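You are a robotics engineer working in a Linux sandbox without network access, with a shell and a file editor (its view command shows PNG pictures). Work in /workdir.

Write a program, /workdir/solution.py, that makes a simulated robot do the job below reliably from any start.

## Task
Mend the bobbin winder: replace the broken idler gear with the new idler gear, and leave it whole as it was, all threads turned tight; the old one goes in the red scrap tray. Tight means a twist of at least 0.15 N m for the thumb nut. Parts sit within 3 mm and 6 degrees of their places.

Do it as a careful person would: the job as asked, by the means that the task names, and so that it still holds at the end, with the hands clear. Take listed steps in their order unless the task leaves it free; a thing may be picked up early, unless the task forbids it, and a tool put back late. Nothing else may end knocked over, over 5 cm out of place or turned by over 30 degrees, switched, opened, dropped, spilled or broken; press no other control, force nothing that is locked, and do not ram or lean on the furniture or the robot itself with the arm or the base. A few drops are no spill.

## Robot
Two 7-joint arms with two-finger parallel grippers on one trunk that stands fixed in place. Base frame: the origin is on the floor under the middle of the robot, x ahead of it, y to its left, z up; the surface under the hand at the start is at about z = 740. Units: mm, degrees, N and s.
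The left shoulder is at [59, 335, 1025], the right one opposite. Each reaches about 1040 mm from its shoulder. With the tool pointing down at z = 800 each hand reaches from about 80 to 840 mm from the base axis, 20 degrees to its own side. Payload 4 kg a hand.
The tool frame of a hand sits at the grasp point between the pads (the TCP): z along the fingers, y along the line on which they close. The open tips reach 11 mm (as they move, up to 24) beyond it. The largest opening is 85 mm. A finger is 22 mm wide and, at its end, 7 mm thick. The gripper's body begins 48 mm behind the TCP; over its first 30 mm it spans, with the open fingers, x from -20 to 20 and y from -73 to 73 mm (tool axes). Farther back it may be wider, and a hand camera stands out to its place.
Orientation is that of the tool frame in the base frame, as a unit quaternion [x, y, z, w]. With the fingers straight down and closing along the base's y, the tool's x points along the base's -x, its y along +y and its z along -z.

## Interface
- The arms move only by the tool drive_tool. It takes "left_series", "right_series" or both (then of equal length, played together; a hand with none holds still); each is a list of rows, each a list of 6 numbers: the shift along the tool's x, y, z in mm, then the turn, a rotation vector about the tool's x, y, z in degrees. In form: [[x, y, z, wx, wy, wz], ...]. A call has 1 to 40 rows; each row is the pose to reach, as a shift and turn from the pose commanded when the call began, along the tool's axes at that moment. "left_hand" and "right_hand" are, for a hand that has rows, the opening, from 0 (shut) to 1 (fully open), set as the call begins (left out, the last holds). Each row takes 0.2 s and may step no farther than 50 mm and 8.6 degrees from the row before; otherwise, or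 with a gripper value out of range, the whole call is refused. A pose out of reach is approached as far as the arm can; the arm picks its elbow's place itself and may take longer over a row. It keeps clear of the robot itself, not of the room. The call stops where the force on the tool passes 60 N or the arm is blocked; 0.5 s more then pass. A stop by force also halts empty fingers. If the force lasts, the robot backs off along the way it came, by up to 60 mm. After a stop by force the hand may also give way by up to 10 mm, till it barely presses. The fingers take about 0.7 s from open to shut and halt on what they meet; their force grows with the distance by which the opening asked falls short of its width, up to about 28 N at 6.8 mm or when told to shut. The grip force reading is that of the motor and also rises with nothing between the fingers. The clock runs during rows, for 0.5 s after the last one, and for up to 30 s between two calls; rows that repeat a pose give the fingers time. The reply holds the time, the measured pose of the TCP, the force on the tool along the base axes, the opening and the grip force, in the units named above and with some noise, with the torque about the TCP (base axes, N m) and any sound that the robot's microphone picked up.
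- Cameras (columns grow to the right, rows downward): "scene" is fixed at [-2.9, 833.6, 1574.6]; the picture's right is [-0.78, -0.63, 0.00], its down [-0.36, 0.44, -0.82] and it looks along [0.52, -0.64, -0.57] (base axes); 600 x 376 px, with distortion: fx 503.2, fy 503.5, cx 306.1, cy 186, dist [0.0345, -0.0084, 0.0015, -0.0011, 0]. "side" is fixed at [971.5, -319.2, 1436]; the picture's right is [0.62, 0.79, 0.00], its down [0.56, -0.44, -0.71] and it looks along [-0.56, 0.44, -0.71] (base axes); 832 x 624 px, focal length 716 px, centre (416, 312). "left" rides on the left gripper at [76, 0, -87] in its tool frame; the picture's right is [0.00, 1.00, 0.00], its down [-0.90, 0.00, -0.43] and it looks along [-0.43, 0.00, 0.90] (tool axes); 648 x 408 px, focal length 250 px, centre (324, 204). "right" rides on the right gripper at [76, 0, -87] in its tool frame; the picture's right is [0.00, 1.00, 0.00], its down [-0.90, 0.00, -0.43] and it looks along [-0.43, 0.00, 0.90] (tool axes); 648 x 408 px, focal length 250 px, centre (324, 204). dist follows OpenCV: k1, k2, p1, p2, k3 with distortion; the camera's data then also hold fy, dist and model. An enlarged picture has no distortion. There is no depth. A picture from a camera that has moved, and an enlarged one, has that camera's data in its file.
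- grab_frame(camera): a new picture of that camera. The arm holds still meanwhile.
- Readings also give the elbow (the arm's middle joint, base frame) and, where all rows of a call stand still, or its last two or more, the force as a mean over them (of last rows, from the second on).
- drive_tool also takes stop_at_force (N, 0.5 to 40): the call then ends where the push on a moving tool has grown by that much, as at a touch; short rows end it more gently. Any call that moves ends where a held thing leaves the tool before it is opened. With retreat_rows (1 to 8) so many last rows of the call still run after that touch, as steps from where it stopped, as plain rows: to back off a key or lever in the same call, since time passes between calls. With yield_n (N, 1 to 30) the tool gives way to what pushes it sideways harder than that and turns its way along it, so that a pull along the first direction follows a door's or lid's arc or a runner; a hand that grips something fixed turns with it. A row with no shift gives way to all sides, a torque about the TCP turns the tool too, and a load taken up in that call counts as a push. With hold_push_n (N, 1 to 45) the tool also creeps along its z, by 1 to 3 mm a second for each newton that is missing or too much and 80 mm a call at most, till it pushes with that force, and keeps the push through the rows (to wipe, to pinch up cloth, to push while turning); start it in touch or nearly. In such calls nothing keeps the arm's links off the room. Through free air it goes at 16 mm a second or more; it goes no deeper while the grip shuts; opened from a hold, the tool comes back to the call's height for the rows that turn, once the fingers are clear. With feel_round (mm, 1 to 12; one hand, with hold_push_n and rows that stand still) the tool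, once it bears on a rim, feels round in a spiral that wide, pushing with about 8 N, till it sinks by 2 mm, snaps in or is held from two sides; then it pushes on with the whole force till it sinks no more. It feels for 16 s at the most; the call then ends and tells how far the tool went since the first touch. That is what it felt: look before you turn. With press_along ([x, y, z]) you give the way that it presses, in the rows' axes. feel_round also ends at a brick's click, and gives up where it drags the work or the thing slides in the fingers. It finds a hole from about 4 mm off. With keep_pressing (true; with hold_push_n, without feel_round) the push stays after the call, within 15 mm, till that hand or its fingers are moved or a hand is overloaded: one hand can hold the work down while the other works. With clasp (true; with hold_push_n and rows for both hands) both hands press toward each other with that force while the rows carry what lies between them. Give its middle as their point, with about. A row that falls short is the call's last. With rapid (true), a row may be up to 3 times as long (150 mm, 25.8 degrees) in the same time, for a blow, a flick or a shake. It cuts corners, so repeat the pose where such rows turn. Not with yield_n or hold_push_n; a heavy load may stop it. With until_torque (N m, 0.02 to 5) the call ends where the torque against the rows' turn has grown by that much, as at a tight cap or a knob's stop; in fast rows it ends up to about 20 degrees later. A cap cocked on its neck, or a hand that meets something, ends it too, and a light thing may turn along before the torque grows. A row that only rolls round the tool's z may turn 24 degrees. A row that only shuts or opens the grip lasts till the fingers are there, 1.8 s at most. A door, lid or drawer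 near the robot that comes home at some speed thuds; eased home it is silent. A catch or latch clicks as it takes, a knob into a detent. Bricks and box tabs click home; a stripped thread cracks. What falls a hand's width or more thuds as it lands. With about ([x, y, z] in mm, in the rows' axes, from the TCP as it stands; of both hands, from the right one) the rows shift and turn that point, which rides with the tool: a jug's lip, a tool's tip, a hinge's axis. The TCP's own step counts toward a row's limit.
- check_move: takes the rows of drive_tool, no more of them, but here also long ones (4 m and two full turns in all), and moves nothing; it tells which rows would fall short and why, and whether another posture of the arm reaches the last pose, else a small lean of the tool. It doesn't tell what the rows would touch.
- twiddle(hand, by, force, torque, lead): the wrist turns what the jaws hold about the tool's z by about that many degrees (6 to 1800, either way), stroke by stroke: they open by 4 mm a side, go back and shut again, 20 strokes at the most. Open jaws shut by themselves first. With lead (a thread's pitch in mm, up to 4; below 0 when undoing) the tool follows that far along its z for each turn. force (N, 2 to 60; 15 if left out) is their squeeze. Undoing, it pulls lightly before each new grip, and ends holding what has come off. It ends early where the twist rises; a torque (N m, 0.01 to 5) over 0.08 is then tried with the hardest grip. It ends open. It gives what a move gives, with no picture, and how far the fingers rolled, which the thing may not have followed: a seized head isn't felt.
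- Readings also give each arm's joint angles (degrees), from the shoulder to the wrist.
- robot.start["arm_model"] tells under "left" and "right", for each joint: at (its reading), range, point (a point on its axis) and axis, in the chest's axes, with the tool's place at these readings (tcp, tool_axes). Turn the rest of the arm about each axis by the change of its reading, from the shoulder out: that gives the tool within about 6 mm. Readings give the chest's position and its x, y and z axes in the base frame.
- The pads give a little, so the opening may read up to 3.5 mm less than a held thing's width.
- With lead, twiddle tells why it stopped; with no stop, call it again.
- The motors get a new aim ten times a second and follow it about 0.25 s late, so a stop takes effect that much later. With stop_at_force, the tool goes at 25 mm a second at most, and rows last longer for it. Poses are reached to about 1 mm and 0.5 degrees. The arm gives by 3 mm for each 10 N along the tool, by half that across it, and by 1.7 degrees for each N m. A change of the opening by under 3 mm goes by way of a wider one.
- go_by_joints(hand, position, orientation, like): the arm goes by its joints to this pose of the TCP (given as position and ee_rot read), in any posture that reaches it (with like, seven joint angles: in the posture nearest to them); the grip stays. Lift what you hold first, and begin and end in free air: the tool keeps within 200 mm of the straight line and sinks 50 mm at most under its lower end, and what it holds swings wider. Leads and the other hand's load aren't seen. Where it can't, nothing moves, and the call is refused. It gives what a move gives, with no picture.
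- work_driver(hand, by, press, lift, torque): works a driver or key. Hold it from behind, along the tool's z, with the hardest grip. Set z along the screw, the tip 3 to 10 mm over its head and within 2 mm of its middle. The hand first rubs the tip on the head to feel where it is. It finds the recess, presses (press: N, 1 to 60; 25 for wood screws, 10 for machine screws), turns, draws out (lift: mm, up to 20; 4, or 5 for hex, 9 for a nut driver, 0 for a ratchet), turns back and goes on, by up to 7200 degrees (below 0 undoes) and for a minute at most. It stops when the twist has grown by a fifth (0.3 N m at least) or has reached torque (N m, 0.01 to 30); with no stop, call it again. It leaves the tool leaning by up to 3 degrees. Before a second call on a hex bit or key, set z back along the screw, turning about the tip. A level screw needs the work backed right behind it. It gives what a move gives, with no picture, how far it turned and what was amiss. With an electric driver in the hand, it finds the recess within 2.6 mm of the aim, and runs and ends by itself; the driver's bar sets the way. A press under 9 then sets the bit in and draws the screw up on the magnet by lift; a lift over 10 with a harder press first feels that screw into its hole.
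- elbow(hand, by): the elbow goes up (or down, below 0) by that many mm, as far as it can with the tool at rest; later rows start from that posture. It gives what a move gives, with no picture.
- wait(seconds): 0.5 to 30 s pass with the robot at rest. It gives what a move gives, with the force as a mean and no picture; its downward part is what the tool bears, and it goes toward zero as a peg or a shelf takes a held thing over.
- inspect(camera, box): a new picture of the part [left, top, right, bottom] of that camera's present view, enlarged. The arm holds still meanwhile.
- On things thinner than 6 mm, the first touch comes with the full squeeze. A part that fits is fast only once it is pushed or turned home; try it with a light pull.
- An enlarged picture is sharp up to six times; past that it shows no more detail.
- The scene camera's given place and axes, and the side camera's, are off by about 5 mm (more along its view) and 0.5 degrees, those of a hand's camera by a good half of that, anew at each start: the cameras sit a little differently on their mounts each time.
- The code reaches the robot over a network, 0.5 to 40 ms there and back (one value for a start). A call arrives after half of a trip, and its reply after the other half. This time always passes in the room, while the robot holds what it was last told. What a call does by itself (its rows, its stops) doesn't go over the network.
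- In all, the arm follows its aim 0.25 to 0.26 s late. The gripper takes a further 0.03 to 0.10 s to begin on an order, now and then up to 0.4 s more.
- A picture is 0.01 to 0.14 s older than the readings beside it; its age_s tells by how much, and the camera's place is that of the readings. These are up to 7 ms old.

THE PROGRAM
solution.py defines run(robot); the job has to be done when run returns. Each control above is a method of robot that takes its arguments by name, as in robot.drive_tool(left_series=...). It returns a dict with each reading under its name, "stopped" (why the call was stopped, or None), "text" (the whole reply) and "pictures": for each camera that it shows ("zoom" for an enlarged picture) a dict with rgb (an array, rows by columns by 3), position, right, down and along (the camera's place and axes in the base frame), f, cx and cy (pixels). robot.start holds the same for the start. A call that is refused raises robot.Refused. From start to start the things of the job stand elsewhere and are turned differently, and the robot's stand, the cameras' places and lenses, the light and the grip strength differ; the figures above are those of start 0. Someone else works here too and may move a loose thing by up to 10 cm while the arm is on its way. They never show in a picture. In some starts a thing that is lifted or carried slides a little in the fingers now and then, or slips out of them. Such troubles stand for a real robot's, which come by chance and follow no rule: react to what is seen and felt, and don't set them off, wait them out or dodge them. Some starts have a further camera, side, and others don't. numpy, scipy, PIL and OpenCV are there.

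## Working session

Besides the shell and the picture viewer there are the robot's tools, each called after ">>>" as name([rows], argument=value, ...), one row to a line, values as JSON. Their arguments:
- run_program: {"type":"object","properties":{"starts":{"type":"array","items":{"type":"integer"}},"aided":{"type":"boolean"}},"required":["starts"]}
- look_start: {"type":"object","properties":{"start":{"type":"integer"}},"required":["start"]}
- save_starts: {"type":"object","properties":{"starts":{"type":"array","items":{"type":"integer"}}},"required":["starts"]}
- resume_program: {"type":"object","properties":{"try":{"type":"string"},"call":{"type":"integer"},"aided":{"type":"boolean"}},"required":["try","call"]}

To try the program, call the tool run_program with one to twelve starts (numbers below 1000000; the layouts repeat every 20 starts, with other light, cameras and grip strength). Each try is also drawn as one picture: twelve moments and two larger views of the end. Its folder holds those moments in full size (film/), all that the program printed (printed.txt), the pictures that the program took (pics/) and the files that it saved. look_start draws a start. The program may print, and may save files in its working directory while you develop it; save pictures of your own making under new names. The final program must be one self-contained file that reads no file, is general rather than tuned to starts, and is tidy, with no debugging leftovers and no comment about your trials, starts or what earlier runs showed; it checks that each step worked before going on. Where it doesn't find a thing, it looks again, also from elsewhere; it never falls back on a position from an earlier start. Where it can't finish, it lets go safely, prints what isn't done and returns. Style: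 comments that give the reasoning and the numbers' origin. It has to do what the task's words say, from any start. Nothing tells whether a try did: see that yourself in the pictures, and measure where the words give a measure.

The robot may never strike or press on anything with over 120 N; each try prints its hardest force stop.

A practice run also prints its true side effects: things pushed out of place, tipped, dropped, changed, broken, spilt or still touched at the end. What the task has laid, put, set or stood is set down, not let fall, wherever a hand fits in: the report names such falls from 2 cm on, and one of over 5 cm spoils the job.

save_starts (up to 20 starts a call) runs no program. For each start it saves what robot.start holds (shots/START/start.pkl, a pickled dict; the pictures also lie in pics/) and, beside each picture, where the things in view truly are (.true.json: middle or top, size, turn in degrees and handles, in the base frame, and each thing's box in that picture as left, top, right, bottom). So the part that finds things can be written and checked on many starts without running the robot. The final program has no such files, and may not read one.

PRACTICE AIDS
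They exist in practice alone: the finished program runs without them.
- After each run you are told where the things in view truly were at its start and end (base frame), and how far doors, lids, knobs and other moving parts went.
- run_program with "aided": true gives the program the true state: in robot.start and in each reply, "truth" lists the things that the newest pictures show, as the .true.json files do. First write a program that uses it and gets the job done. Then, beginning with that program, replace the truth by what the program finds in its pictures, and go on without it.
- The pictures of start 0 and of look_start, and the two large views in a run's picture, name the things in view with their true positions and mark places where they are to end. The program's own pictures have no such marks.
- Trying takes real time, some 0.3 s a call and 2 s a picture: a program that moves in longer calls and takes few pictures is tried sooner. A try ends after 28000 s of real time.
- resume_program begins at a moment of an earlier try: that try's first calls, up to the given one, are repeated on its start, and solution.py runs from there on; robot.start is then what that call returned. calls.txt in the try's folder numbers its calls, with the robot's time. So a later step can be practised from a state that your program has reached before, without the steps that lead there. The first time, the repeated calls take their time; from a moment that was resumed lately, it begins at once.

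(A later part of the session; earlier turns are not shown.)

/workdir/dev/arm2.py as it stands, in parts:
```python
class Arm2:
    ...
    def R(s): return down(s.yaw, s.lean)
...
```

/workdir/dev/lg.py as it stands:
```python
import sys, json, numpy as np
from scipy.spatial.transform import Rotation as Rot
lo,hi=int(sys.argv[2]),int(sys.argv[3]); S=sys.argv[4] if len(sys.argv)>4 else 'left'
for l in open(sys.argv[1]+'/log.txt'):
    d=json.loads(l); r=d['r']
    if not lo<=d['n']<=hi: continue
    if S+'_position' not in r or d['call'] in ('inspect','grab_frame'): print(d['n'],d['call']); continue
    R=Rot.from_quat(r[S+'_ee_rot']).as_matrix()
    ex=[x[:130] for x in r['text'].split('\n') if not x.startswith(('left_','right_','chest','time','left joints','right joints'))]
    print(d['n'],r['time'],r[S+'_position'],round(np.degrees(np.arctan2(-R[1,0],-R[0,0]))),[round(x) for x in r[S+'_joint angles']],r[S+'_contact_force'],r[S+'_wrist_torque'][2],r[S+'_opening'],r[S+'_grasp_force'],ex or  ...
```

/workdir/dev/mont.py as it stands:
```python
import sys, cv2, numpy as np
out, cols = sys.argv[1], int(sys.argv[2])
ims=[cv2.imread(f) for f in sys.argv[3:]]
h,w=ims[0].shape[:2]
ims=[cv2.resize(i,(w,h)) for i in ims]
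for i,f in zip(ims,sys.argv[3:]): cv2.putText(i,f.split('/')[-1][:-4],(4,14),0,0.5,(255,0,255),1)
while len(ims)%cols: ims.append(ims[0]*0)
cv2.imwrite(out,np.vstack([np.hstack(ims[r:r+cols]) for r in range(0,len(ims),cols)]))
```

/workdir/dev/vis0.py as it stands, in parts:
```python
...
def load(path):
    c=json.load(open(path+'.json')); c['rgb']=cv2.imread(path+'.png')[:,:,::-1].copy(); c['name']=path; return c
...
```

>>> run_program(starts=[0,22,23,24,25,26], aided=true)

```text
start 0: the program crashed; ended at 95 s after 69 calls; force stops 0; side effects: winder nut1 is still touched; picture: runs/010_start0/film.png
truly, at the start (base frame, mm): bobbin winder bed middle [549.0, 115.0, 773.0], turned -105.0 degrees; drive gear middle [558.0, 149.0, 784.0], turned -105.0 degrees; spindle gear middle [537.0, 74.0, 787.0], turned -105.0 degrees; idler gear middle [410.0, 50.0, 751.0], turned -7.0 degrees; bridge plate middle [549.0, 116.0, 790.0], turned -105.0 degrees; thumb nut middle [569.0, 189.0, 802.0], turned -105.0 degrees; thumb nut middle [529.0, 43.0, 802.0], turned -105.0 degrees; crank middle [542.0, 153.0, 820.0], turned -105.0 degrees; broken idler gear middle [545.0, 103.0, 773.0], turned -105.0 degrees; red scrap tray top [585.0, -157.0, 744.0], turned 100.0 degrees; spares dish middle [533.0, 362.0, 748.0], turned -101.0 degrees; scrap tray middle [585.0, -157.0, 748.0], turned -80.0 degrees; bobbin winder leaflet middle [782.0, 143.0, 873.0], turned -86.0 degrees
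truly, at the end (base frame, mm): bobbin winder bed middle [548.0, 115.0, 773.0], turned -106.0 degrees; drive gear middle [558.0, 149.0, 784.0], turned -106.0 degrees; spindle gear middle [537.0, 74.0, 787.0], turned -106.0 degrees; idler gear middle [410.0, 50.0, 751.0], turned -7.0 degrees; bridge plate middle [549.0, 116.0, 790.0], turned -106.0 degrees; thumb nut middle [569.0, 189.0, 802.0], turned -106.0 degrees; thumb nut middle [528.0, 43.0, 802.0], turned -138.0 degrees; crank middle [542.0, 153.0, 820.0], turned -106.0 degrees; broken idler gear middle [545.0, 103.0, 773.0], turned -106.0 degrees; red scrap tray top [585.0, -157.0, 744.0], turned 100.0 degrees; scrap tray middle [585.0, -157.0, 748.0], turned -80.0 degrees; bobbin winder leaflet middle [782.0, 143.0, 873.0], turned -86.0 degrees; spares dish middle [533.0, 362.0, 748.0], turned -101.0 degrees
Traceback (most recent call last):
  File "solution.py", line 150, in run
    L.go(None, y0-50, turn=4, hold_push_n=12); state('push'); L.sync(); reset()
                                                              ^^^^^^
AttributeError: 'Arm2' object has no attribute 'sync'

start 22: the program crashed; ended at 96 s after 64 calls; force stops 0; side effects: winder nut1 is still touched; picture: runs/010_start22/film.png
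truly, at the start (base frame, mm): bobbin winder bed middle [388.0, 82.0, 773.0], turned -108.0 degrees; drive gear middle [399.0, 115.0, 784.0], turned -108.0 degrees; spindle gear middle [375.0, 41.0, 787.0], turned -108.0 degrees; idler gear middle [358.0, 296.0, 751.0], turned 100.0 degrees; bridge plate middle [389.0, 83.0, 790.0], turned -108.0 degrees; thumb nut middle [413.0, 155.0, 802.0], turned -108.0 degrees; thumb nut middle [365.0, 10.0, 802.0], turned -108.0 degrees; crank middle [384.0, 120.0, 820.0], turned -108.0 degrees; broken idler gear middle [384.0, 69.0, 773.0], turned -108.0 degrees; red scrap tray top [534.0, -111.0, 744.0], turned 96.0 degrees; scrap tray middle [534.0, -111.0, 748.0], turned -84.0 degrees; spares dish middle [472.0, 371.0, 748.0], turned -103.0 degrees; bobbin winder leaflet middle [719.0, 152.0, 873.0], turned -94.0 degrees
truly, at the end (base frame, mm): bobbin winder bed middle [388.0, 82.0, 773.0], turned -108.0 degrees; drive gear middle [399.0, 115.0, 784.0], turned -108.0 degrees; spindle gear middle [375.0, 41.0, 787.0], turned -108.0 degrees; idler gear middle [358.0, 296.0, 751.0], turned 100.0 degrees; bridge plate middle [389.0, 83.0, 790.0], turned -108.0 degrees; thumb nut middle [413.0, 155.0, 802.0], turned -108.0 degrees; thumb nut middle [365.0, 10.0, 802.0], turned -142.0 degrees; crank middle [383.0, 120.0, 820.0], turned -108.0 degrees; broken idler gear middle [384.0, 69.0, 773.0], turned -108.0 degrees; red scrap tray top [534.0, -111.0, 744.0], turned 96.0 degrees; scrap tray middle [534.0, -111.0, 748.0], turned -84.0 degrees; bobbin winder leaflet middle [719.0, 152.0, 873.0], turned -94.0 degrees; spares dish middle [472.0, 371.0, 748.0], turned -103.0 degrees
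Traceback (most recent call last):
  File "solution.py", line 150, in run
    L.go(None, y0-50, turn=4, hold_push_n=12); state('push'); L.sync(); reset()
                                                              ^^^^^^
AttributeError: 'Arm2' object has no attribute 'sync'

start 23: the program crashed; ended at 99 s after 69 calls; force stops 0; side effects: none; picture: runs/010_start23/film.png
truly, at the start (base frame, mm): bobbin winder bed middle [466.0, 69.0, 773.0], turned -97.0 degrees; drive gear middle [470.0, 103.0, 784.0], turned -97.0 degrees; spindle gear middle [460.0, 26.0, 787.0], turned -97.0 degrees; idler gear middle [508.0, 242.0, 751.0], turned 124.0 degrees; bridge plate middle [466.0, 70.0, 790.0], turned -97.0 degrees; thumb nut middle [475.0, 145.0, 802.0], turned -97.0 degrees; thumb nut middle [457.0, -6.0, 802.0], turned -97.0 degrees; crank middle [454.0, 105.0, 820.0], turned -97.0 degrees; broken idler gear middle [464.0, 56.0, 773.0], turned -97.0 degrees; red scrap tray top [420.0, -96.0, 744.0], turned -2.0 degrees; scrap tray middle [420.0, -96.0, 748.0], turned 178.0 degrees; spares dish middle [387.0, 311.0, 748.0], turned -92.0 degrees; bobbin winder leaflet middle [703.0, 57.0, 873.0], turned -81.0 degrees
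truly, at the end (base frame, mm): bobbin winder bed middle [466.0, 69.0, 773.0], turned -97.0 degrees; drive gear middle [470.0, 103.0, 784.0], turned -97.0 degrees; spindle gear middle [460.0, 26.0, 787.0], turned -97.0 degrees; idler gear middle [508.0, 242.0, 751.0], turned 124.0 degrees; bridge plate middle [466.0, 70.0, 790.0], turned -97.0 degrees; thumb nut middle [475.0, 145.0, 802.0], turned -97.0 degrees; thumb nut middle [457.0, -6.0, 802.0], turned -97.0 degrees; crank middle [454.0, 105.0, 820.0], turned -97.0 degrees; broken idler gear middle [464.0, 56.0, 773.0], turned -97.0 degrees; red scrap tray top [420.0, -96.0, 744.0], turned -2.0 degrees; scrap tray middle [420.0, -96.0, 748.0], turned 178.0 degrees; bobbin winder leaflet middle [703.0, 57.0, 873.0], turned -81.0 degrees; spares dish middle [387.0, 311.0, 748.0], turned -92.0 degrees
Traceback (most recent call last):
  File "solution.py", line 150, in run
    L.go(None, y0-50, turn=4, hold_push_n=12); state('push'); L.sync(); reset()
                                                              ^^^^^^
AttributeError: 'Arm2' object has no attribute 'sync'

start 24: the program crashed; ended at 93 s after 64 calls; force stops 0; side effects: winder nut1 is still touched; picture: runs/010_start24/film.png
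truly, at the start (base frame, mm): bobbin winder bed middle [350.0, 113.0, 773.0], turned -142.0 degrees; drive gear middle [378.0, 134.0, 784.0], turned -142.0 degrees; spindle gear middle [316.0, 86.0, 787.0], turned -142.0 degrees; idler gear middle [499.0, 288.0, 751.0], turned 85.0 degrees; bridge plate middle [351.0, 113.0, 790.0], turned -142.0 degrees; thumb nut middle [411.0, 160.0, 802.0], turned -142.0 degrees; thumb nut middle [291.0, 67.0, 802.0], turned -142.0 degrees; crank middle [368.0, 148.0, 820.0], turned -142.0 degrees; broken idler gear middle [340.0, 105.0, 773.0], turned -142.0 degrees; red scrap tray top [495.0, -71.0, 744.0], turned 101.0 degrees; scrap tray middle [495.0, -71.0, 748.0], turned -79.0 degrees; bobbin winder leaflet middle [681.0, 180.0, 873.0], turned -95.0 degrees; spares dish middle [421.0, 419.0, 748.0], turned -97.0 degrees
truly, at the end (base frame, mm): bobbin winder bed middle [349.0, 113.0, 773.0], turned -143.0 degrees; drive gear middle [377.0, 135.0, 784.0], turned -143.0 degrees; spindle gear middle [315.0, 87.0, 787.0], turned -143.0 degrees; idler gear middle [499.0, 288.0, 751.0], turned 85.0 degrees; bridge plate middle [350.0, 114.0, 790.0], turned -143.0 degrees; thumb nut middle [411.0, 160.0, 802.0], turned -143.0 degrees; thumb nut middle [290.0, 68.0, 802.0], turned -177.0 degrees; crank middle [367.0, 148.0, 820.0], turned -143.0 degrees; broken idler gear middle [339.0, 106.0, 773.0], turned -143.0 degrees; red scrap tray top [495.0, -71.0, 744.0], turned 101.0 degrees; scrap tray middle [495.0, -71.0, 748.0], turned -79.0 degrees; spares dish middle [421.0, 419.0, 748.0], turned -97.0 degrees; bobbin winder leaflet middle [681.0, 180.0, 873.0], turned -95.0 degrees
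Traceback (most recent call last):
  File "solution.py", line 150, in run
    L.go(None, y0-50, turn=4, hold_push_n=12); state('push'); L.sync(); reset()
                                                              ^^^^^^
AttributeError: 'Arm2' object has no attribute 'sync'

start 25: the program crashed; ended at 85 s after 56 calls; force stops 0; side effects: winder nut1 is still touched; picture: runs/010_start25/film.png
truly, at the start (base frame, mm): bobbin winder bed middle [466.0, 48.0, 773.0], turned -89.0 degrees; drive gear middle [465.0, 83.0, 784.0], turned -89.0 degrees; spindle gear middle [466.0, 5.0, 787.0], turned -89.0 degrees; idler gear middle [641.0, 188.0, 751.0], turned -17.0 degrees; bridge plate middle [465.0, 49.0, 790.0], turned -89.0 degrees; thumb nut middle [464.0, 125.0, 802.0], turned -89.0 degrees; thumb nut middle [467.0, -27.0, 802.0], turned -89.0 degrees; crank middle [448.0, 83.0, 820.0], turned -89.0 degrees; broken idler gear middle [466.0, 35.0, 773.0], turned -89.0 degrees; red scrap tray top [613.0, 46.0, 744.0], turned -85.0 degrees; spares dish middle [541.0, 269.0, 748.0], turned -97.0 degrees; scrap tray middle [613.0, 46.0, 748.0], turned 95.0 degrees; bobbin winder leaflet middle [826.0, 41.0, 873.0], turned -87.0 degrees
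truly, at the end (base frame, mm): bobbin winder bed middle [465.0, 48.0, 773.0], turned -89.0 degrees; drive gear middle [465.0, 83.0, 784.0], turned -89.0 degrees; spindle gear middle [466.0, 5.0, 787.0], turned -89.0 degrees; idler gear middle [641.0, 188.0, 751.0], turned -17.0 degrees; bridge plate middle [465.0, 49.0, 790.0], turned -89.0 degrees; thumb nut middle [464.0, 125.0, 802.0], turned -89.0 degrees; thumb nut middle [467.0, -27.0, 802.0], turned -122.0 degrees; crank middle [448.0, 83.0, 820.0], turned -89.0 degrees; broken idler gear middle [465.0, 35.0, 773.0], turned -89.0 degrees; red scrap tray top [613.0, 46.0, 744.0], turned -85.0 degrees; scrap tray middle [613.0, 46.0, 748.0], turned 95.0 degrees; spares dish middle [541.0, 269.0, 748.0], turned -97.0 degrees; bobbin winder leaflet middle [826.0, 41.0, 873.0], turned -87.0 degrees
Traceback (most recent call last):
  File "solution.py", line 150, in run
    L.go(None, y0-50, turn=4, hold_push_n=12); state('push'); L.sync(); reset()
                                                              ^^^^^^
AttributeError: 'Arm2' object has no attribute 'sync'

start 26: the program crashed; ended at 88 s after 58 calls; force stops 0; side effects: winder nut1 is still touched; picture: runs/010_start26/film.png
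truly, at the start (base frame, mm): bobbin winder bed middle [446.0, 79.0, 773.0], turned -92.0 degrees; drive gear middle [447.0, 114.0, 784.0], turned -92.0 degrees; spindle gear middle [444.0, 36.0, 787.0], turned -92.0 degrees; idler gear middle [450.0, 221.0, 751.0], turned -2.0 degrees; bridge plate middle [446.0, 80.0, 790.0], turned -92.0 degrees; thumb nut middle [449.0, 156.0, 802.0], turned -92.0 degrees; thumb nut middle [443.0, 4.0, 802.0], turned -92.0 degrees; crank middle [431.0, 114.0, 820.0], turned -92.0 degrees; broken idler gear middle [446.0, 66.0, 773.0], turned -92.0 degrees; red scrap tray top [553.0, -162.0, 744.0], turned 78.0 degrees; spares dish middle [470.0, 320.0, 748.0], turned -97.0 degrees; bobbin winder leaflet middle [749.0, 97.0, 873.0], turned -82.0 degrees; scrap tray middle [553.0, -162.0, 748.0], turned -102.0 degrees
truly, at the end (base frame, mm): bobbin winder bed middle [446.0, 79.0, 773.0], turned -92.0 degrees; drive gear middle [447.0, 114.0, 784.0], turned -92.0 degrees; spindle gear middle [444.0, 36.0, 787.0], turned -92.0 degrees; idler gear middle [450.0, 221.0, 751.0], turned -2.0 degrees; bridge plate middle [446.0, 80.0, 790.0], turned -92.0 degrees; thumb nut middle [449.0, 156.0, 802.0], turned -92.0 degrees; thumb nut middle [443.0, 4.0, 802.0], turned -123.0 degrees; crank middle [431.0, 114.0, 820.0], turned -92.0 degrees; broken idler gear middle [445.0, 66.0, 773.0], turned -92.0 degrees; red scrap tray top [553.0, -162.0, 744.0], turned 78.0 degrees; scrap tray middle [553.0, -162.0, 748.0], turned -102.0 degrees; bobbin winder leaflet middle [749.0, 97.0, 873.0], turned -82.0 degrees; spares dish middle [470.0, 320.0, 748.0], turned -97.0 degrees
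Traceback (most recent call last):
  File "solution.py", line 150, in run
    L.go(None, y0-50, turn=4, hold_push_n=12); state('push'); L.sync(); reset()
                                                              ^^^^^^
AttributeError: 'Arm2' object has no attribute 'sync'
```

```bash
cd /workdir; for s in 0 22 23 24 25 26; do echo == $s; grep -v -E "reset|ready" runs/010_start$s/notes.txt | sed 's/the commanded pose is now the measured one//; s/(left hand): the torque grew by the amount asked;//' | cut -c1-330; done
```

```text
== 0
undo 0.1 t 18.0 tool 20.3 nut 20.0 bed -1 Tz -0.04 F [-2.2, 2.2, 1.6] o 24.1 g 27.4 []
until 0.2 2 t 31.3 tool -16.1 nut -15.0 bed -1 Tz -0.1 F [-0.2, -0.6, 1.4] o 24.1 g 28.2 ['stopped in row 24  ']
until 0.3 2 t 50.0 tool -45.4 nut -22.0 bed -1 Tz -0.19 F [0.4, 0.8, 1.3] o 21.7 g 27.9 ['stopped in row 39  ']
until 0.3 6 t 59.5 tool -0.6 nut -22.0 bed -1 Tz -0.16 F [-0.3, -1.2, -0.6] o 21.9 g 27.7 ['stopped in row 6  ']
undo 0.15 t 62.3 tool 0.2 nut -21.0 bed -1 Tz 0.22 F [-0.9, -0.3, 0.5] o 22.3 g 27.7 ['stopped in row 3  ']
until 0.45 6 t 72.9 tool -14.7 nut -34.0 bed -1 Tz 0.0 F [-0.2, -0.7, 0.4] o 22.2 g 27.9 ['stopped in row 9  ']
plain fast t 81.9 tool -49.9 nut -35.0 bed -1 Tz 0.12 F [-0.6, -0.3, 2.5] o 23.2 g 27.7 []
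push t 94.7 tool -49.7 nut -32.0 bed -1 Tz -0.05 F [-4.6, 4.3, 12.2] o 22.8 g 27.4 []
== 22
undo 0.1 t 17.3 tool 20.0 nut 19.0 bed 0 Tz -0.01 F [2.5, -0.6, 0.1] o 23.9 g 28.9 []
until 0.2 2 t 31.0 tool -15.0 nut -14.0 bed 0 Tz -0.17 F [-1.0, 0.3, 1.8] o 24.1 g 28.3 ['stopped in row 24  ']
until 0.3 2 t 49.6 tool -45.7 nut -23.0 bed 0 Tz -0.17 F [-1.3, 0.0, -0.4] o 22.6 g 28.4 ['stopped in row 39  ']
until 0.3 6 t 59.0 tool -0.3 nut -23.0 bed 0 Tz -0.22 F [-0.4, -0.8, -0.2] o 22.2 g 29.1 ['stopped in row 6  ']
undo 0.15 t 65.5 tool 11.9 nut -11.0 bed 0 Tz -0.08 F [-1.3, 3.1, 1.2] o 22.6 g 29.1 []
until 0.45 6 t 74.3 tool -48.7 nut -25.0 bed 0 Tz 0.31 F [-0.8, -0.2, 3.3] o 22.2 g 28.6 []
plain fast t 83.4 tool -49.7 nut -37.0 bed 0 Tz 0.04 F [0.5, 0.1, 0.1] o 23.1 g 28.9 []
push t 96.0 tool -49.6 nut -34.0 bed 0 Tz 0.05 F [-2.0, 1.8, 10.1] o 23.2 g 28.6 []
== 23
undo 0.1 t 17.5 tool -3.1 nut 0.0 bed 0 Tz 0.01 F [-0.1, -0.4, 1.3] o 0.1 g 26.9 []
until 0.2 2 t 33.5 tool -71.9 nut 0.0 bed 0 Tz 0.02 F [0.3, -0.5, 0.1] o 0.0 g 27.2 []
until 0.3 2 t 51.9 tool -71.0 nut 0.0 bed 0 Tz -0.02 F [-0.7, 0.1, 0.0] o 0.0 g 27.5 []
until 0.3 6 t 63.2 tool -70.4 nut 0.0 bed 0 Tz -0.02 F [0.1, -0.3, -0.2] o 0.0 g 27.6 []
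undo 0.15 t 68.5 tool -58.1 nut 0.0 bed 0 Tz -0.01 F [0.6, -0.5, 0.2] o 0.0 g 27.2 []
until 0.45 6 t 79.6 tool -69.9 nut 0.0 bed 0 Tz 0.05 F [0.0, 0.0, -0.2] o 0.0 g 27.9 []
plain fast t 90.0 tool -69.2 nut 0.0 bed 0 Tz 0.01 F [-0.1, 0.1, 0.2] o 0.0 g 27.5 []
push t 99.4 tool 6.5 nut 0.0 bed 0 Tz -0.01 F [-0.5, -0.4, 0.0] o 0.1 g 27.3 ['left hand out of reach, approached as far as the arm can: row 2 (row 2: joint 1 at its end (1 is at the shoulder); short by 0.0 mm and 3.0 degrees)']
== 24
undo 0.1 t 18.3 tool 20.0 nut 20.0 bed 0 Tz -0.02 F [0.0, 4.7, 1.8] o 24.2 g 34.9 []
until 0.2 2 t 32.0 tool -15.1 nut -14.0 bed 0 Tz -0.12 F [-0.1, -0.4, 0.2] o 23.9 g 35.2 ['stopped in row 24  ']
until 0.3 2 t 49.5 tool -45.3 nut -22.0 bed 0 Tz -0.06 F [0.5, -1.3, -0.7] o 22.5 g 34.6 ['stopped in row 39  ']
until 0.3 6 t 59.7 tool -0.8 nut -23.0 bed 0 Tz -0.14 F [1.5, 0.1, -0.4] o 21.9 g 34.8 ['stopped in row 6  ']
undo 0.15 t 62.5 tool 0.3 nut -22.0 bed 0 Tz 0.12 F [-0.3, 0.0, 0.0] o 22.1 g 34.7 ['stopped in row 2  ']
until 0.45 6 t 70.4 tool -11.5 nut -33.0 bed 0 Tz -0.14 F [0.4, -1.2, 1.2] o 22.6 g 34.5 ['stopped in row 8  ']
plain fast t 79.8 tool -49.4 nut -39.0 bed -1 Tz 0.09 F [-1.2, 3.1, 2.4] o 23.6 g 34.7 []
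push t 92.9 tool -49.5 nut -34.0 bed -1 Tz -0.02 F [-1.2, 0.7, 9.3] o 23.0 g 34.9 []
== 25
undo 0.1 t 14.4 tool 19.8 nut 20.0 bed 0 Tz -0.03 F [-1.0, 0.2, 1.5] o 23.9 g 30.7 []
until 0.2 2 t 25.0 tool -15.8 nut -16.0 bed 0 Tz -0.19 F [-0.5, -0.4, 0.3] o 24.1 g 30.7 ['stopped in row 24  ']
until 0.3 2 t 43.1 tool -45.3 nut -22.0 bed 0 Tz 0.01 F [0.3, -0.6, 1.4] o 21.8 g 31.2 ['stopped in row 39  ']
until 0.3 6 t 54.9 tool -47.3 nut -25.0 bed 0 Tz -0.21 F [0.4, -0.1, -0.1] o 22.1 g 31.5 ['stopped in row 14  ']
undo 0.15 t 57.6 tool -46.6 nut -24.0 bed 0 Tz 0.08 F [-0.1, -0.6, -1.0] o 22.2 g 30.8 ['stopped in row 2  ']
until 0.45 6 t 66.8 tool -11.3 nut -33.0 bed 0 Tz -0.16 F [1.0, 0.2, 0.3] o 22.5 g 30.9 ['stopped in row 8  ']
plain fast t 76.0 tool -49.4 nut -38.0 bed 0 Tz 0.02 F [0.8, 0.0, 0.2] o 23.5 g 30.2 []
push t 85.4 tool -49.8 nut -33.0 bed 0 Tz 0.03 F [-3.6, 1.5, 10.3] o 22.7 g 30.6 []
== 26
undo 0.1 t 17.4 tool 20.0 nut 19.0 bed 0 Tz -0.03 F [-2.0, 1.9, 1.4] o 23.9 g 27.8 []
until 0.2 2 t 31.4 tool -15.3 nut -14.0 bed 0 Tz -0.17 F [-0.8, 0.7, 1.7] o 24.2 g 27.8 ['stopped in row 24  ']
until 0.3 2 t 49.8 tool -45.0 nut -22.0 bed 0 Tz -0.13 F [0.2, 0.2, 0.6] o 21.8 g 28.3 ['stopped in row 39  ']
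until 0.3 6 t 59.8 tool -0.6 nut -23.0 bed 0 Tz -0.14 F [0.3, 0.6, 0.2] o 21.9 g 28.0 ['stopped in row 6  ']
undo 0.15 t 63.2 tool 1.2 nut -22.0 bed 0 Tz 0.21 F [-1.2, 0.3, 0.8] o 22.1 g 27.1 ['stopped in row 3  ']
until 0.45 6 t 71.6 tool -49.9 nut -27.0 bed 0 Tz 0.25 F [-1.5, 0.0, 0.7] o 22.6 g 27.5 []
plain fast t 78.8 tool -50.7 nut -37.0 bed 0 Tz 0.08 F [-3.4, 1.5, -0.2] o 23.5 g 27.7 []
push t 88.2 tool -50.0 nut -31.0 bed 0 Tz -0.09 F [-6.1, 2.3, 10.1] o 22.3 g 28.1 []
```

```bash
cd /workdir; python dev/lg.py runs/010_start23 1 12 | cut -c1-330; echo; python dev/lg.py runs/010_start22 1 8 | cut -c1-300;  echo; python dev/lg.py runs/009_start21 1 16 | cut -c1-200; python - <<'E'
import json
for l in open('/workdir/runs/010_start23/log.txt'):
    d=json.loads(l)
    if d['n'] in (3,): print([(t['name'],t['centre'],t['yaw']) for t in d['r']['truth']])
E
```

```text
1 2.7 [476.5, 261.4, 1048.3] 0 [140, -46, 83, 89, 46, 96, 126] [0.0, 0.7, 0.5] 0.01 84.9 0.1  
2 4.2 [400.0, 130.4, 1111.4] 0 [156, -36, 84, 84, 36, 99, 112] [-0.5, -0.3, -0.7] -0.02 84.9 0.1  
3 grab_frame
4 6.8 [441.4, 33.4, 951.3] 60 [175, -55, 94, 89, 55, 87, 38] [0.4, -0.2, -0.4] -0.02 30.6 0.0 ['left hand out of reach, approached as far as the arm can: row 5 (row 5: joint 1 at its end (1 is at the shoulder); short by 33.0 m'] 
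5 7.7 [443.7, 32.3, 915.6] 60 [175, -62, 91, 92, 62, 88, 34] [0.0, -0.4, 0.1] 0.02 30.6 0.2  
6 8.8 [441.9, 33.2, 890.0] 60 [175, -63, 94, 95, 64, 84, 33] [0.4, -0.1, -0.6] 0.01 30.3 0.1  
7 9.6 [442.7, 32.6, 889.0] 60 [175, -63, 94, 94, 64, 84, 33] [0.5, -0.5, 0.7] 0.0 30.7 0.0 ['left hand out of reach, approached as far as the arm can: row 1 (row 1: joint 1 at its end (1 is at the shoulder); short by 38.0 m'] 
8 10.3 [444.3, 32.7, 887.8] 60 [175, -63, 94, 94, 64, 84, 32] [0.1, -0.4, -0.1] 0.0 30.7 0.1 ['left hand out of reach, approached as far as the arm can: row 1 (row 1: joint 1 at its end (1 is at the shoulder); short by 37.0 m'] 
9 11.0 [445.1, 32.0, 887.1] 60 [176, -63, 94, 94, 64, 84, 32] [0.4, -0.4, 0.0] 0.01 30.7 0.1 ['left hand out of reach, approached as far as the arm can: row 1 (row 1: joint 1 at its end (1 is at the shoulder); short by 35.0 m'] 
10 11.8 [444.8, 31.8, 885.8] 60 [176, -63, 94, 94, 64, 84, 32] [-0.5, 0.1, -0.6] 0.01 30.7 0.0 ['left hand out of reach, approached as far as the arm can: row 1 (row 1: joint 1 at its end (1 is at the shoulder); short by 36.0 m'] 
11 12.9 [444.8, 31.8, 885.8] 60 [176, -63, 94, 94, 64, 84, 32] [-0.1, 0.0, 0.0] -0.01 0.1 27.8  
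12 17.5 [445.0, 32.6, 883.9] 80 [175, -62, 95, 95, 63, 83, 13] [-0.1, -0.4, 1.3] 0.01 0.1 26.9  

1 2.4 [473.0, 267.9, 1059.1] 0 [-15, 18, -33, 86, 10, 79, 162] [-0.1, 0.7, 0.7] 0.04 85.1 0.1  
2 3.9 [399.8, 128.6, 1107.9] 0 [2, 14, -38, 82, 9, 87, 140] [-0.2, 0.2, -0.6] 0.01 85.1 0.0  
3 grab_frame
4 5.8 [364.0, 11.2, 886.5] 72 [58, 28, 17, 102, -10, 51, 71] [-0.2, 0.7, -0.4] -0.01 30.9 0.0  
5 6.5 [363.5, 11.0, 851.8] 72 [57, 32, 15, 104, -11, 46, 72] [-0.1, 0.3, 0.4] 0.02 30.9 0.0  
6 7.7 [364.6, 10.4, 824.5] 72 [56, 34, 14, 106, -12, 41, 73] [-0.2, -0.5, 0.5] -0.02 30.9 0.1  
7 8.4 [365.2, 9.7, 824.3] 72 [56, 35, 14, 105, -12, 41, 73] [0.7, 0.5, 1.4] 0.01 30.9 0.1  
8 9.2 [366.0, 10.8, 824.5] 72 [56, 35, 14, 105, -12, 41, 73] [0.4, -0.4, 0.5] -0.04 30.9 0.1  

1 2.1 [490.4, 233.8, 1057.8] 0 [-9, 21, -31, 81, 11, 80, 158] [-0.4, 0.3, 0.7] 0.01 85.1 0.1  
2 3.6 [400.1, 127.8, 1109.8] 0 [4, 14, -36, 81, 8, 87, 141] [0.3, 0.3, 0.3] -0.01 85.1 0.0  
3 grab_frame
4 inspect
5 5.4 [479.1, 78.1, 909.0] 24 [15, 35, -26, 89, 17, 61, 111] [0.2, 0.1, -0.4] -0.01 85.1 0.2  
6 inspect
7 7.7 [452.8, 83.1, 910.2] 134 [69, 40, 62, 96, -38, 67, 48] [-1.2, -0.1, -0.5] -0.01 85.1 0.1  
8 inspect
9 10.3 [456.7, 57.3, 910.2] -116 [77, 61, 92, 93, -61, 90, -48] [0.2, 0.2, 0.0] -0.02 85.1 0.0  
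10 inspect
11 check_move
12 11.5 [446.3, 102.6, 879.5] -151 [71, 45, 68, 102, -46, 66, -17] [0.1, -0.2, -0.6] -0.02 36.3 0.1  
13 12.4 [446.9, 102.0, 851.9] -151 [70, 47, 66, 104, -48, 63, -15] [-0.1, 0.4, 0.4] -0.03 36.3 0.0  
14 inspect
15 13.6 [447.1, 103.0, 827.3] -151 [68, 49, 63, 105, -51, 60, -14] [0.8, 0.0, -0.7] -0.02 36.3 0.0  
16 14.4 [446.9, 100.7, 826.6] -151 [69, 49, 64, 105, -52, 61, -13] [0.1, -0.2, -0.3] 0.0 36.3 0.2  Traceback (most recent call last):
  File "<stdin>", line 4, in <module>
KeyError: 'centre'
```

```bash
cd /workdir; python - <<'E'
import pickle, numpy as np, json
for i in range(20):
    s=pickle.load(open(f'shots/{i}/start.pkl','rb'))
    print(i,np.round(s['left_joint angles']).astype(int).tolist(),np.round(s['right_joint angles']).astype(int).tolist(), np.round(s['left_ee_rot'],2).tolist(), np.round(s['chest position']).tolist(), np.round(s['arm_model']['left']['point'][1]).tolist())
for r in ('007_start0',):
  for l in open(f'runs/{r}/log.txt'):
    d=json.loads(l)
    if d['n'] in list(range(40,50))+[74,75,76]+list(range(104,110))+[129,130,131] and 'left_elbow' in d['r']: print(d['n'],d['r']['time'],np.round(d['r']['left_joint angles']).astype(int).tolist(),d['r']['left_elbow'],d['r']['left_contact_force'],[x for x in d['r']['text'].split('\n') if 'allow' in x])
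E
for s in 0 22 24 25 26; do python dev/lg.py runs/010_start$s 1 1 | cut -c1-100; done
```

```text
0 [-10, 22, -30, 89, 12, 72, 158] [8, 22, -32, 82, 12, 79, 140] [0.0, 1.0, 0.0, 0.0] [-0.0, 0.0, 1025.0] [59.0, 335.0, 0.0]
1 [-9, 21, -30, 86, 11, 75, 158] [-2, 31, -36, 79, 18, 76, 145] [0.0, 1.0, 0.0, 0.0] [0.0, 0.0, 1025.0] [59.0, 335.0, 0.0]
2 [-19, 22, -39, 91, 14, 72, 157] [-20, 31, -58, 81, 26, 82, 142] [0.0, 1.0, 0.0, 0.0] [0.0, 0.0, 1025.0] [58.0, 335.0, 0.0]
3 [-37, 29, -69, 91, 28, 79, 146] [0, 34, -40, 76, 22, 77, 141] [-0.0, 1.0, 0.0, 0.0] [0.0, -0.0, 1025.0] [57.0, 334.0, 0.0]
4 [131, -24, 89, 93, 24, 87, 137] [0, 33, -40, 74, 21, 80, 142] [-0.0, 1.0, 0.0, 0.0] [0.0, -0.0, 1025.0] [64.0, 326.0, 0.0]
5 [2, 12, -24, 88, 5, 82, 154] [3, 22, -38, 80, 14, 82, 139] [0.0, 1.0, 0.0, 0.0] [0.0, 0.0, 1025.0] [60.0, 335.0, 0.0]
6 [-11, 26, -35, 90, 15, 70, 153] [-2, 18, -38, 82, 11, 84, 144] [0.0, 1.0, 0.0, 0.0] [0.0, 0.0, 1025.0] [59.0, 335.0, 0.0]
7 [29, 25, 52, 87, -20, 78, -155] [44, 18, 0, 79, 0, 84, 136] [0.0, 1.0, 0.0, 0.0] [0.0, -0.0, 1025.0] [63.0, 335.0, 0.0]
8 [-13, 25, -40, 84, 16, 78, 152] [-41, 34, -82, 87, 34, 88, 140] [-0.0, 1.0, 0.0, 0.0] [0.0, -0.0, 1025.0] [59.0, 335.0, 0.0]
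9 [13, 24, -28, 80, 11, 79, 138] [-34, 40, -63, 82, 35, 79, 150] [0.0, 1.0, 0.0, 0.0] [-0.0, 0.0, 1025.0] [61.0, 335.0, 0.0]
10 [-40, 28, -70, 91, 27, 80, 148] [3, 21, -38, 81, 13, 82, 140] [-0.0, 1.0, 0.0, 0.0] [-0.0, 0.0, 1025.0] [56.0, 334.0, 0.0]
11 [-25, 36, -58, 81, 31, 79, 147] [-14, 31, -52, 80, 25, 80, 142] [-0.0, 1.0, 0.0, 0.0] [-0.0, -0.0, 1025.0] [58.0, 335.0, 0.0]
12 [-34, 36, -67, 88, 34, 78, 144] [-1, 32, -40, 74, 20, 81, 143] [-0.0, 1.0, 0.0, 0.0] [-0.0, -0.0, 1025.0] [57.0, 334.0, 0.0]
13 [-11, 16, -43, 88, 11, 81, 147] [-16, 31, -55, 78, 25, 83, 142] [0.0, 1.0, 0.0, 0.0] [0.0, 0.0, 1025.0] [59.0, 335.0, 0.0]
14 [3, 35, 46, 77, -25, 78, -138] [26, 26, -14, 79, 6, 76, 140] [0.0, 1.0, 0.0, 0.0] [-0.0, 0.0, 1025.0] [60.0, 335.0, 0.0]
15 [37, 31, 64, 87, -28, 80, -151] [12, 22, -28, 78, 10, 82, 140] [0.0, 1.0, 0.0, 0.0] [0.0, -0.0, 1025.0] [63.0, 334.0, 0.0]
16 [22, 33, 65, 77, -30, 88, -140] [35, 17, -9, 90, 3, 73, 135] [0.0, 1.0, 0.0, 0.0] [-0.0, 0.0, 1025.0] [62.0, 335.0, 0.0]
17 [-45, 33, -74, 85, 31, 86, 152] [8, 20, -31, 78, 10, 85, 142] [0.0, 1.0, 0.0, 0.0] [0.0, -0.0, 1025.0] [56.0, 334.0, 0.0]
18 [21, 23, -18, 74, 7, 85, 142] [-52, 32, -89, 87, 32, 92, 145] [-0.0, 1.0, 0.0, 0.0] [-0.0, 0.0, 1025.0] [62.0, 335.0, 0.0]
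19 [126, -42, 76, 90, 41, 99, 134] [8, 35, -34, 69, 19, 81, 140] [-0.0, 1.0, 0.0, 0.0] [-0.0, -0.0, 1025.0] [64.0, 327.0, 0.0]
40 55.7 [-14, 56, -57, 86, 50, 66, 53] [398.4, 425.3, 1262.4] [-0.8, 0.3, -0.2] ["left joints allow a turn about the tool's z of: [130.0, -310.0]"]
41 58.8 [51, 61, 72, 89, -59, 75, -47] [300.6, 47.4, 1222.5] [-2.8, 5.3, 0.0] ["left joints allow a turn about the tool's z of: [310.0, -130.0]"]
42 62.7 [-14, 56, -57, 86, 50, 66, 53] [397.3, 422.1, 1262.2] [0.1, 0.2, 1.0] ["left joints allow a turn about the tool's z of: [130.0, -310.0]"]
43 65.8 [51, 61, 72, 89, -60, 75, -46] [299.7, 46.9, 1220.1] [-1.8, 5.8, -1.3] ["left joints allow a turn about the tool's z of: [310.0, -130.0]"]
44 69.7 [-14, 56, -57, 85, 50, 66, 53] [398.3, 421.4, 1263.8] [0.6, -0.8, -0.1] ["left joints allow a turn about the tool's z of: [130.0, -310.0]"]
45 72.7 [51, 61, 72, 89, -60, 75, -46] [297.1, 46.0, 1226.0] [-2.3, 5.9, 0.0] ["left joints allow a turn about the tool's z of: [310.0, -130.0]"]
46 76.6 [-14, 56, -57, 85, 49, 66, 54] [393.2, 420.1, 1264.0] [-0.7, 0.2, -0.4] ["left joints allow a turn about the tool's z of: [130.0, -310.0]"]
47 79.6 [51, 61, 72, 89, -60, 75, -46] [297.1, 48.5, 1224.5] [-4.4, 2.5, 1.3] ["left joints allow a turn about the tool's z of: [310.0, -130.0]"]
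48 83.4 [-14, 56, -56, 86, 50, 66, 53] [394.0, 421.2, 1265.9] [-0.7, -0.3, 0.3] ["left joints allow a turn about the tool's z of: [130.0, -310.0]"]
49 86.5 [51, 61, 72, 88, -60, 75, -46] [305.2, 43.2, 1221.2] [-3.2, 4.4, -0.5] ["left joints allow a turn about the tool's z of: [310.0, -130.0]"]
74 137.7 [49, 46, 32, 81, -26, 60, 93] [267.7, 103.8, 1314.7] [-0.4, -0.6, 1.2] ["left joints allow a turn about the tool's z of: [140.0, -290.0]"]
75 139.0 [48, 47, 31, 83, -26, 57, 94] [270.1, 99.8, 1303.8] [0.8, -0.5, 0.5] ["left joints allow a turn about the tool's z of: [140.0, -290.0]"]
76 139.7 [48, 48, 31, 83, -27, 57, 94] [271.2, 98.2, 1305.3] [0.7, 0.6, 0.2] ["left joints allow a turn about the tool's z of: [140.0, -290.0]"]
104 225.7 [66, 65, 76, 83, -62, 81, -64] [222.7, -15.1, 1198.1] [-3.2, 4.3, 1.0] ["left joints allow a turn about the tool's z of: [320.0, -110.0]"]
105 227.4 [66, 64, 76, 82, -62, 81, -64] [224.9, -13.9, 1208.7] [-0.3, 0.8, 0.5] ["left joints allow a turn about the tool's z of: [320.0, -110.0]"]
107 228.3 [66, 61, 78, 80, -59, 85, -66] [220.1, -4.1, 1225.7] [-0.4, 0.4, -0.2] ["left joints allow a turn about the tool's z of: [320.0, -110.0]"]
109 231.3 [55, 49, 83, 111, -53, 71, -28] [252.2, 71.0, 1293.2] [-0.4, -0.1, -0.4] ["left joints allow a turn about the tool's z of: [320.0, -160.0]"]
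129 254.9 [43, 45, 34, 86, -28, 58, 104] [285.3, 129.8, 1319.5] [-0.1, 1.0, -0.8] ["left joints allow a turn about the tool's z of: [140.0, -300.0]"]
131 256.4 [44, 42, 36, 84, -26, 63, 102] [269.1, 134.3, 1334.2] [-0.1, -0.2, 0.0] ["left joints allow a turn about the tool's z of: [130.0, -300.0]"]
1 2.9 [486.6, 242.1, 1012.8] 0 [-10, 22, -30, 89, 12, 72, 158] [-0.6, -1.1, -0.9] -0.02 85.2 0.1  
1 2.4 [473.0, 267.9, 1059.1] 0 [-15, 18, -33, 86, 10, 79, 162] [-0.1, 0.7, 0.7] 0.04 85.1 0.1  
1 2.9 [463.6, 283.8, 1016.7] 0 [-39, 31, -71, 93, 30, 78, 144] [-0.7, 0.0, -1.2] 0.0 85.3 0.0  
1 2.0 [471.5, 271.2, 1008.3] 0 [-36, 33, -71, 92, 32, 78, 141] [-1.0, 0.1, 0.3] 0.01 85.1 0.0  
1 2.6 [503.9, 202.6, 1003.8] 0 [-16, 32, -52, 84, 25, 76, 142] [-0.6, -0.2, 0.4] 0.01 85.1 0.1  
```

```bash
cd /workdir; python - <<'E'
import json,glob,numpy as np,cv2
from scipy.spatial.transform import Rotation as Rot
a=np.radians(25.5); NC=np.array([[0,1,0],[-np.cos(a),0,-np.sin(a)],[-np.sin(a),0,np.cos(a)]]).T
for s in (21,31,38):
    L={d['n']:d for d in map(json.loads,open(f'runs/009_start{s}/log.txt'))}
    for f in sorted(glob.glob(f'runs/009_start{s}/pics/*_[zl]*.json')):
        n=int(f.split('/')[-1][:3])
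        if n==0 or 'true' in f: continue
        c=json.load(open(f)); k=n
        while 'left_position' not in L[k]['r']: k-=1
        r=L[k]['r']; R=np.array([c['right'],c['down'],c['along']]).T@NC.T; p=c['position']-R@[76.2,0,-87]
        Rr=Rot.from_quat(r['left_ee_rot']).as_matrix()
        print(s,n,np.round(p-r['left_position'],1),np.round(Rot.from_matrix(R@Rr.T).as_rotvec(degrees=True),2),c.get('age_s'),round(c['f']))
print(c, r['left_ee_rot'])
E
P=runs/009_start21/pics; python dev/mont.py v/a.jpg 4 $(ls runs/009_start21/pics/*_[zl]*.png | tail -n +2 | head -16); python dev/mont.py v/b.jpg 3 runs/009_start3[018]/pics/003_left.png runs/010_start2[2456]/pics/003_left.png runs/009_start3[18]/pics/004_zoom.png
```

```text
21 3 [ 0.  -0.2  0.8] [-0.08  0.09  0.03] 0.018 250
21 4 [ 0.1 -0.1  0.8] [-0.08  0.1   0.04] 0.015 719
21 7 [26.3 -5.1 -0.2] [ 2.0000e-02  2.5000e-01 -1.0994e+02] 0.027 424
21 9 [-3.4 25.5  0.8] [-1.0000e-02  3.6000e-01 -1.1005e+02] 0.025 427
21 11 [ 0.5 -0.5  1. ] [0.05 0.02 0.02] 0.016 426
21 16 [ 0.   1.2 26.2] [-0.01  0.01  0.05] 0.018 478
21 24 [  0.6  -0.5 -35.6] [-0.04 -0.04  0.07] 0.034 647
21 29 [  17.6 -341.3   92. ] [-28.83  17.1  -59.48] 0.034 649
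21 37 [ -0.1 -53.1 -34.6] [   0.24   49.62 -172.78] 0.04 943
21 39 [ -0.5 -19.1   0.8] [-0.06  0.53 -0.35] 0.036 861
21 42 [-8.8 17.3 79. ] [-25.23  24.9  -87.62] 0.021 889
21 44 [ 1.9 27.1 59.7] [  0.23 -49.51 172.72] 0.026 918
21 50 [-16.5 341.8 -66.6] [ 29.15 -16.66  59.54] 0.014 647
21 60 [ 0.  -0.3 14.6] [0.09 0.09 0.07] 0.03 650
21 76 [ 0.6  0.2 25.3] [  0.07   0.03 -20.25] 0.031 556
31 3 [0.  0.3 0.8] [-0.01  0.03 -0.03] 0.053 250
31 4 [0.1 0.3 0.7] [-0.01  0.05 -0.04] 0.026 856
31 7 [26.4 -0.   0.9] [  -0.33    0.22 -110.06] 0.037 426
31 9 [-7.  24.6  1. ] [ 5.0000e-02  2.8000e-01 -1.0997e+02] 0.034 426
31 12 [-12.1 -47.4  28.9] [-1.000e-02  1.700e-01  8.559e+01] 0.025 426
31 16 [ 1.5 -0.6 24.6] [-0.03  0.05 -0.04] 0.043 481
31 24 [ -1.5   1.4 -37.6] [ 0.    0.1  -0.03] 0.051 650
31 29 [  65.4 -320.    94.6] [-23.18  28.03 -98.72] 0.026 666
31 37 [ -1.8 -52.5 -35. ] [ -0.36 -49.36 172.96] 0.046 952
31 40 [-0.3 24.5 45.7] [-32.06   0.32   0.04] 0.036 861
31 42 [-9.4 16.7 79.8] [-24.92  25.19 -87.38] 0.033 886
31 44 [ 0.5 27.  79.9] [   0.43   49.19 -172.83] 0.037 925
31 55 [-62.4 320.  -67.1] [ 22.85 -28.19  98.46] 0.054 649
31 65 [-0.6  1.2 15. ] [0.03 0.22 0.09] 0.04 641
31 81 [ 1.5 -1.1 23.8] [  0.03  -0.04 -23.9 ] 0.028 554
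38 3 [ 0.3 -0.4  0.5] [-0.06  0.01  0.02] 0.046 250
38 4 [ 0.3 -0.4  0.4] [-0.06  0.03  0.02] 0.043 722
38 6 [ 0.  -0.2  1. ] [-0.02 -0.05  0.01] 0.049 429
38 9 [ 2.6 25.3  0.1] [-7.0000e-02 -0.0000e+00 -1.1007e+02] 0.049 428
38 11 [ 0.4 -0.4  0.9] [-0.13 -0.01  0.04] 0.034 428
38 15 [ 1.  -0.8 26.2] [-0.08 -0.04  0.02] 0.044 480
38 23 [ -0.1  -1.3 -15.7] [0.01 0.05 0.04] 0.02 649
38 28 [ -49.6 -472.    86.6] [-25.29  24.61 -86.36] 0.032 642
38 37 [  1.7 -53.8 -34.6] [ -0.55 -49.38 173.09] 0.018 943
38 39 [ -0.4 -20.9   0.4] [ 0.32 -0.04 -0.26] 0.03 861
38 41 [-7.8 13.7 77.8] [-25.07  24.71 -87.47] 0.039 886
38 43 [-0.7 26.1 79.9] [   0.25   49.33 -172.9 ] 0.047 925
38 54 [ 49.7 470.6 -65.9] [ 25.61 -24.59  86.37] 0.021 652
38 64 [-0.3 -0.2 10.8] [-0.12  0.02  0.07] 0.024 642
38 80 [ 0.4 -0.8 25. ] [  0.06  -0.07 -23.83] 0.041 557
{'position': [470.5, -215.1, 937.0], 'right': [-0.9998, -0.0205, 0.002], 'down': [-0.0177, 0.903, 0.4292], 'along': [-0.0106, 0.4291, -0.9032], 'f': 556.7, 'cx': 326.2, 'cy': 37.9, 'age_s': 0.041} [0.843, -0.537, 0.0, 0.002]
```

View /workdir/v/a.jpg

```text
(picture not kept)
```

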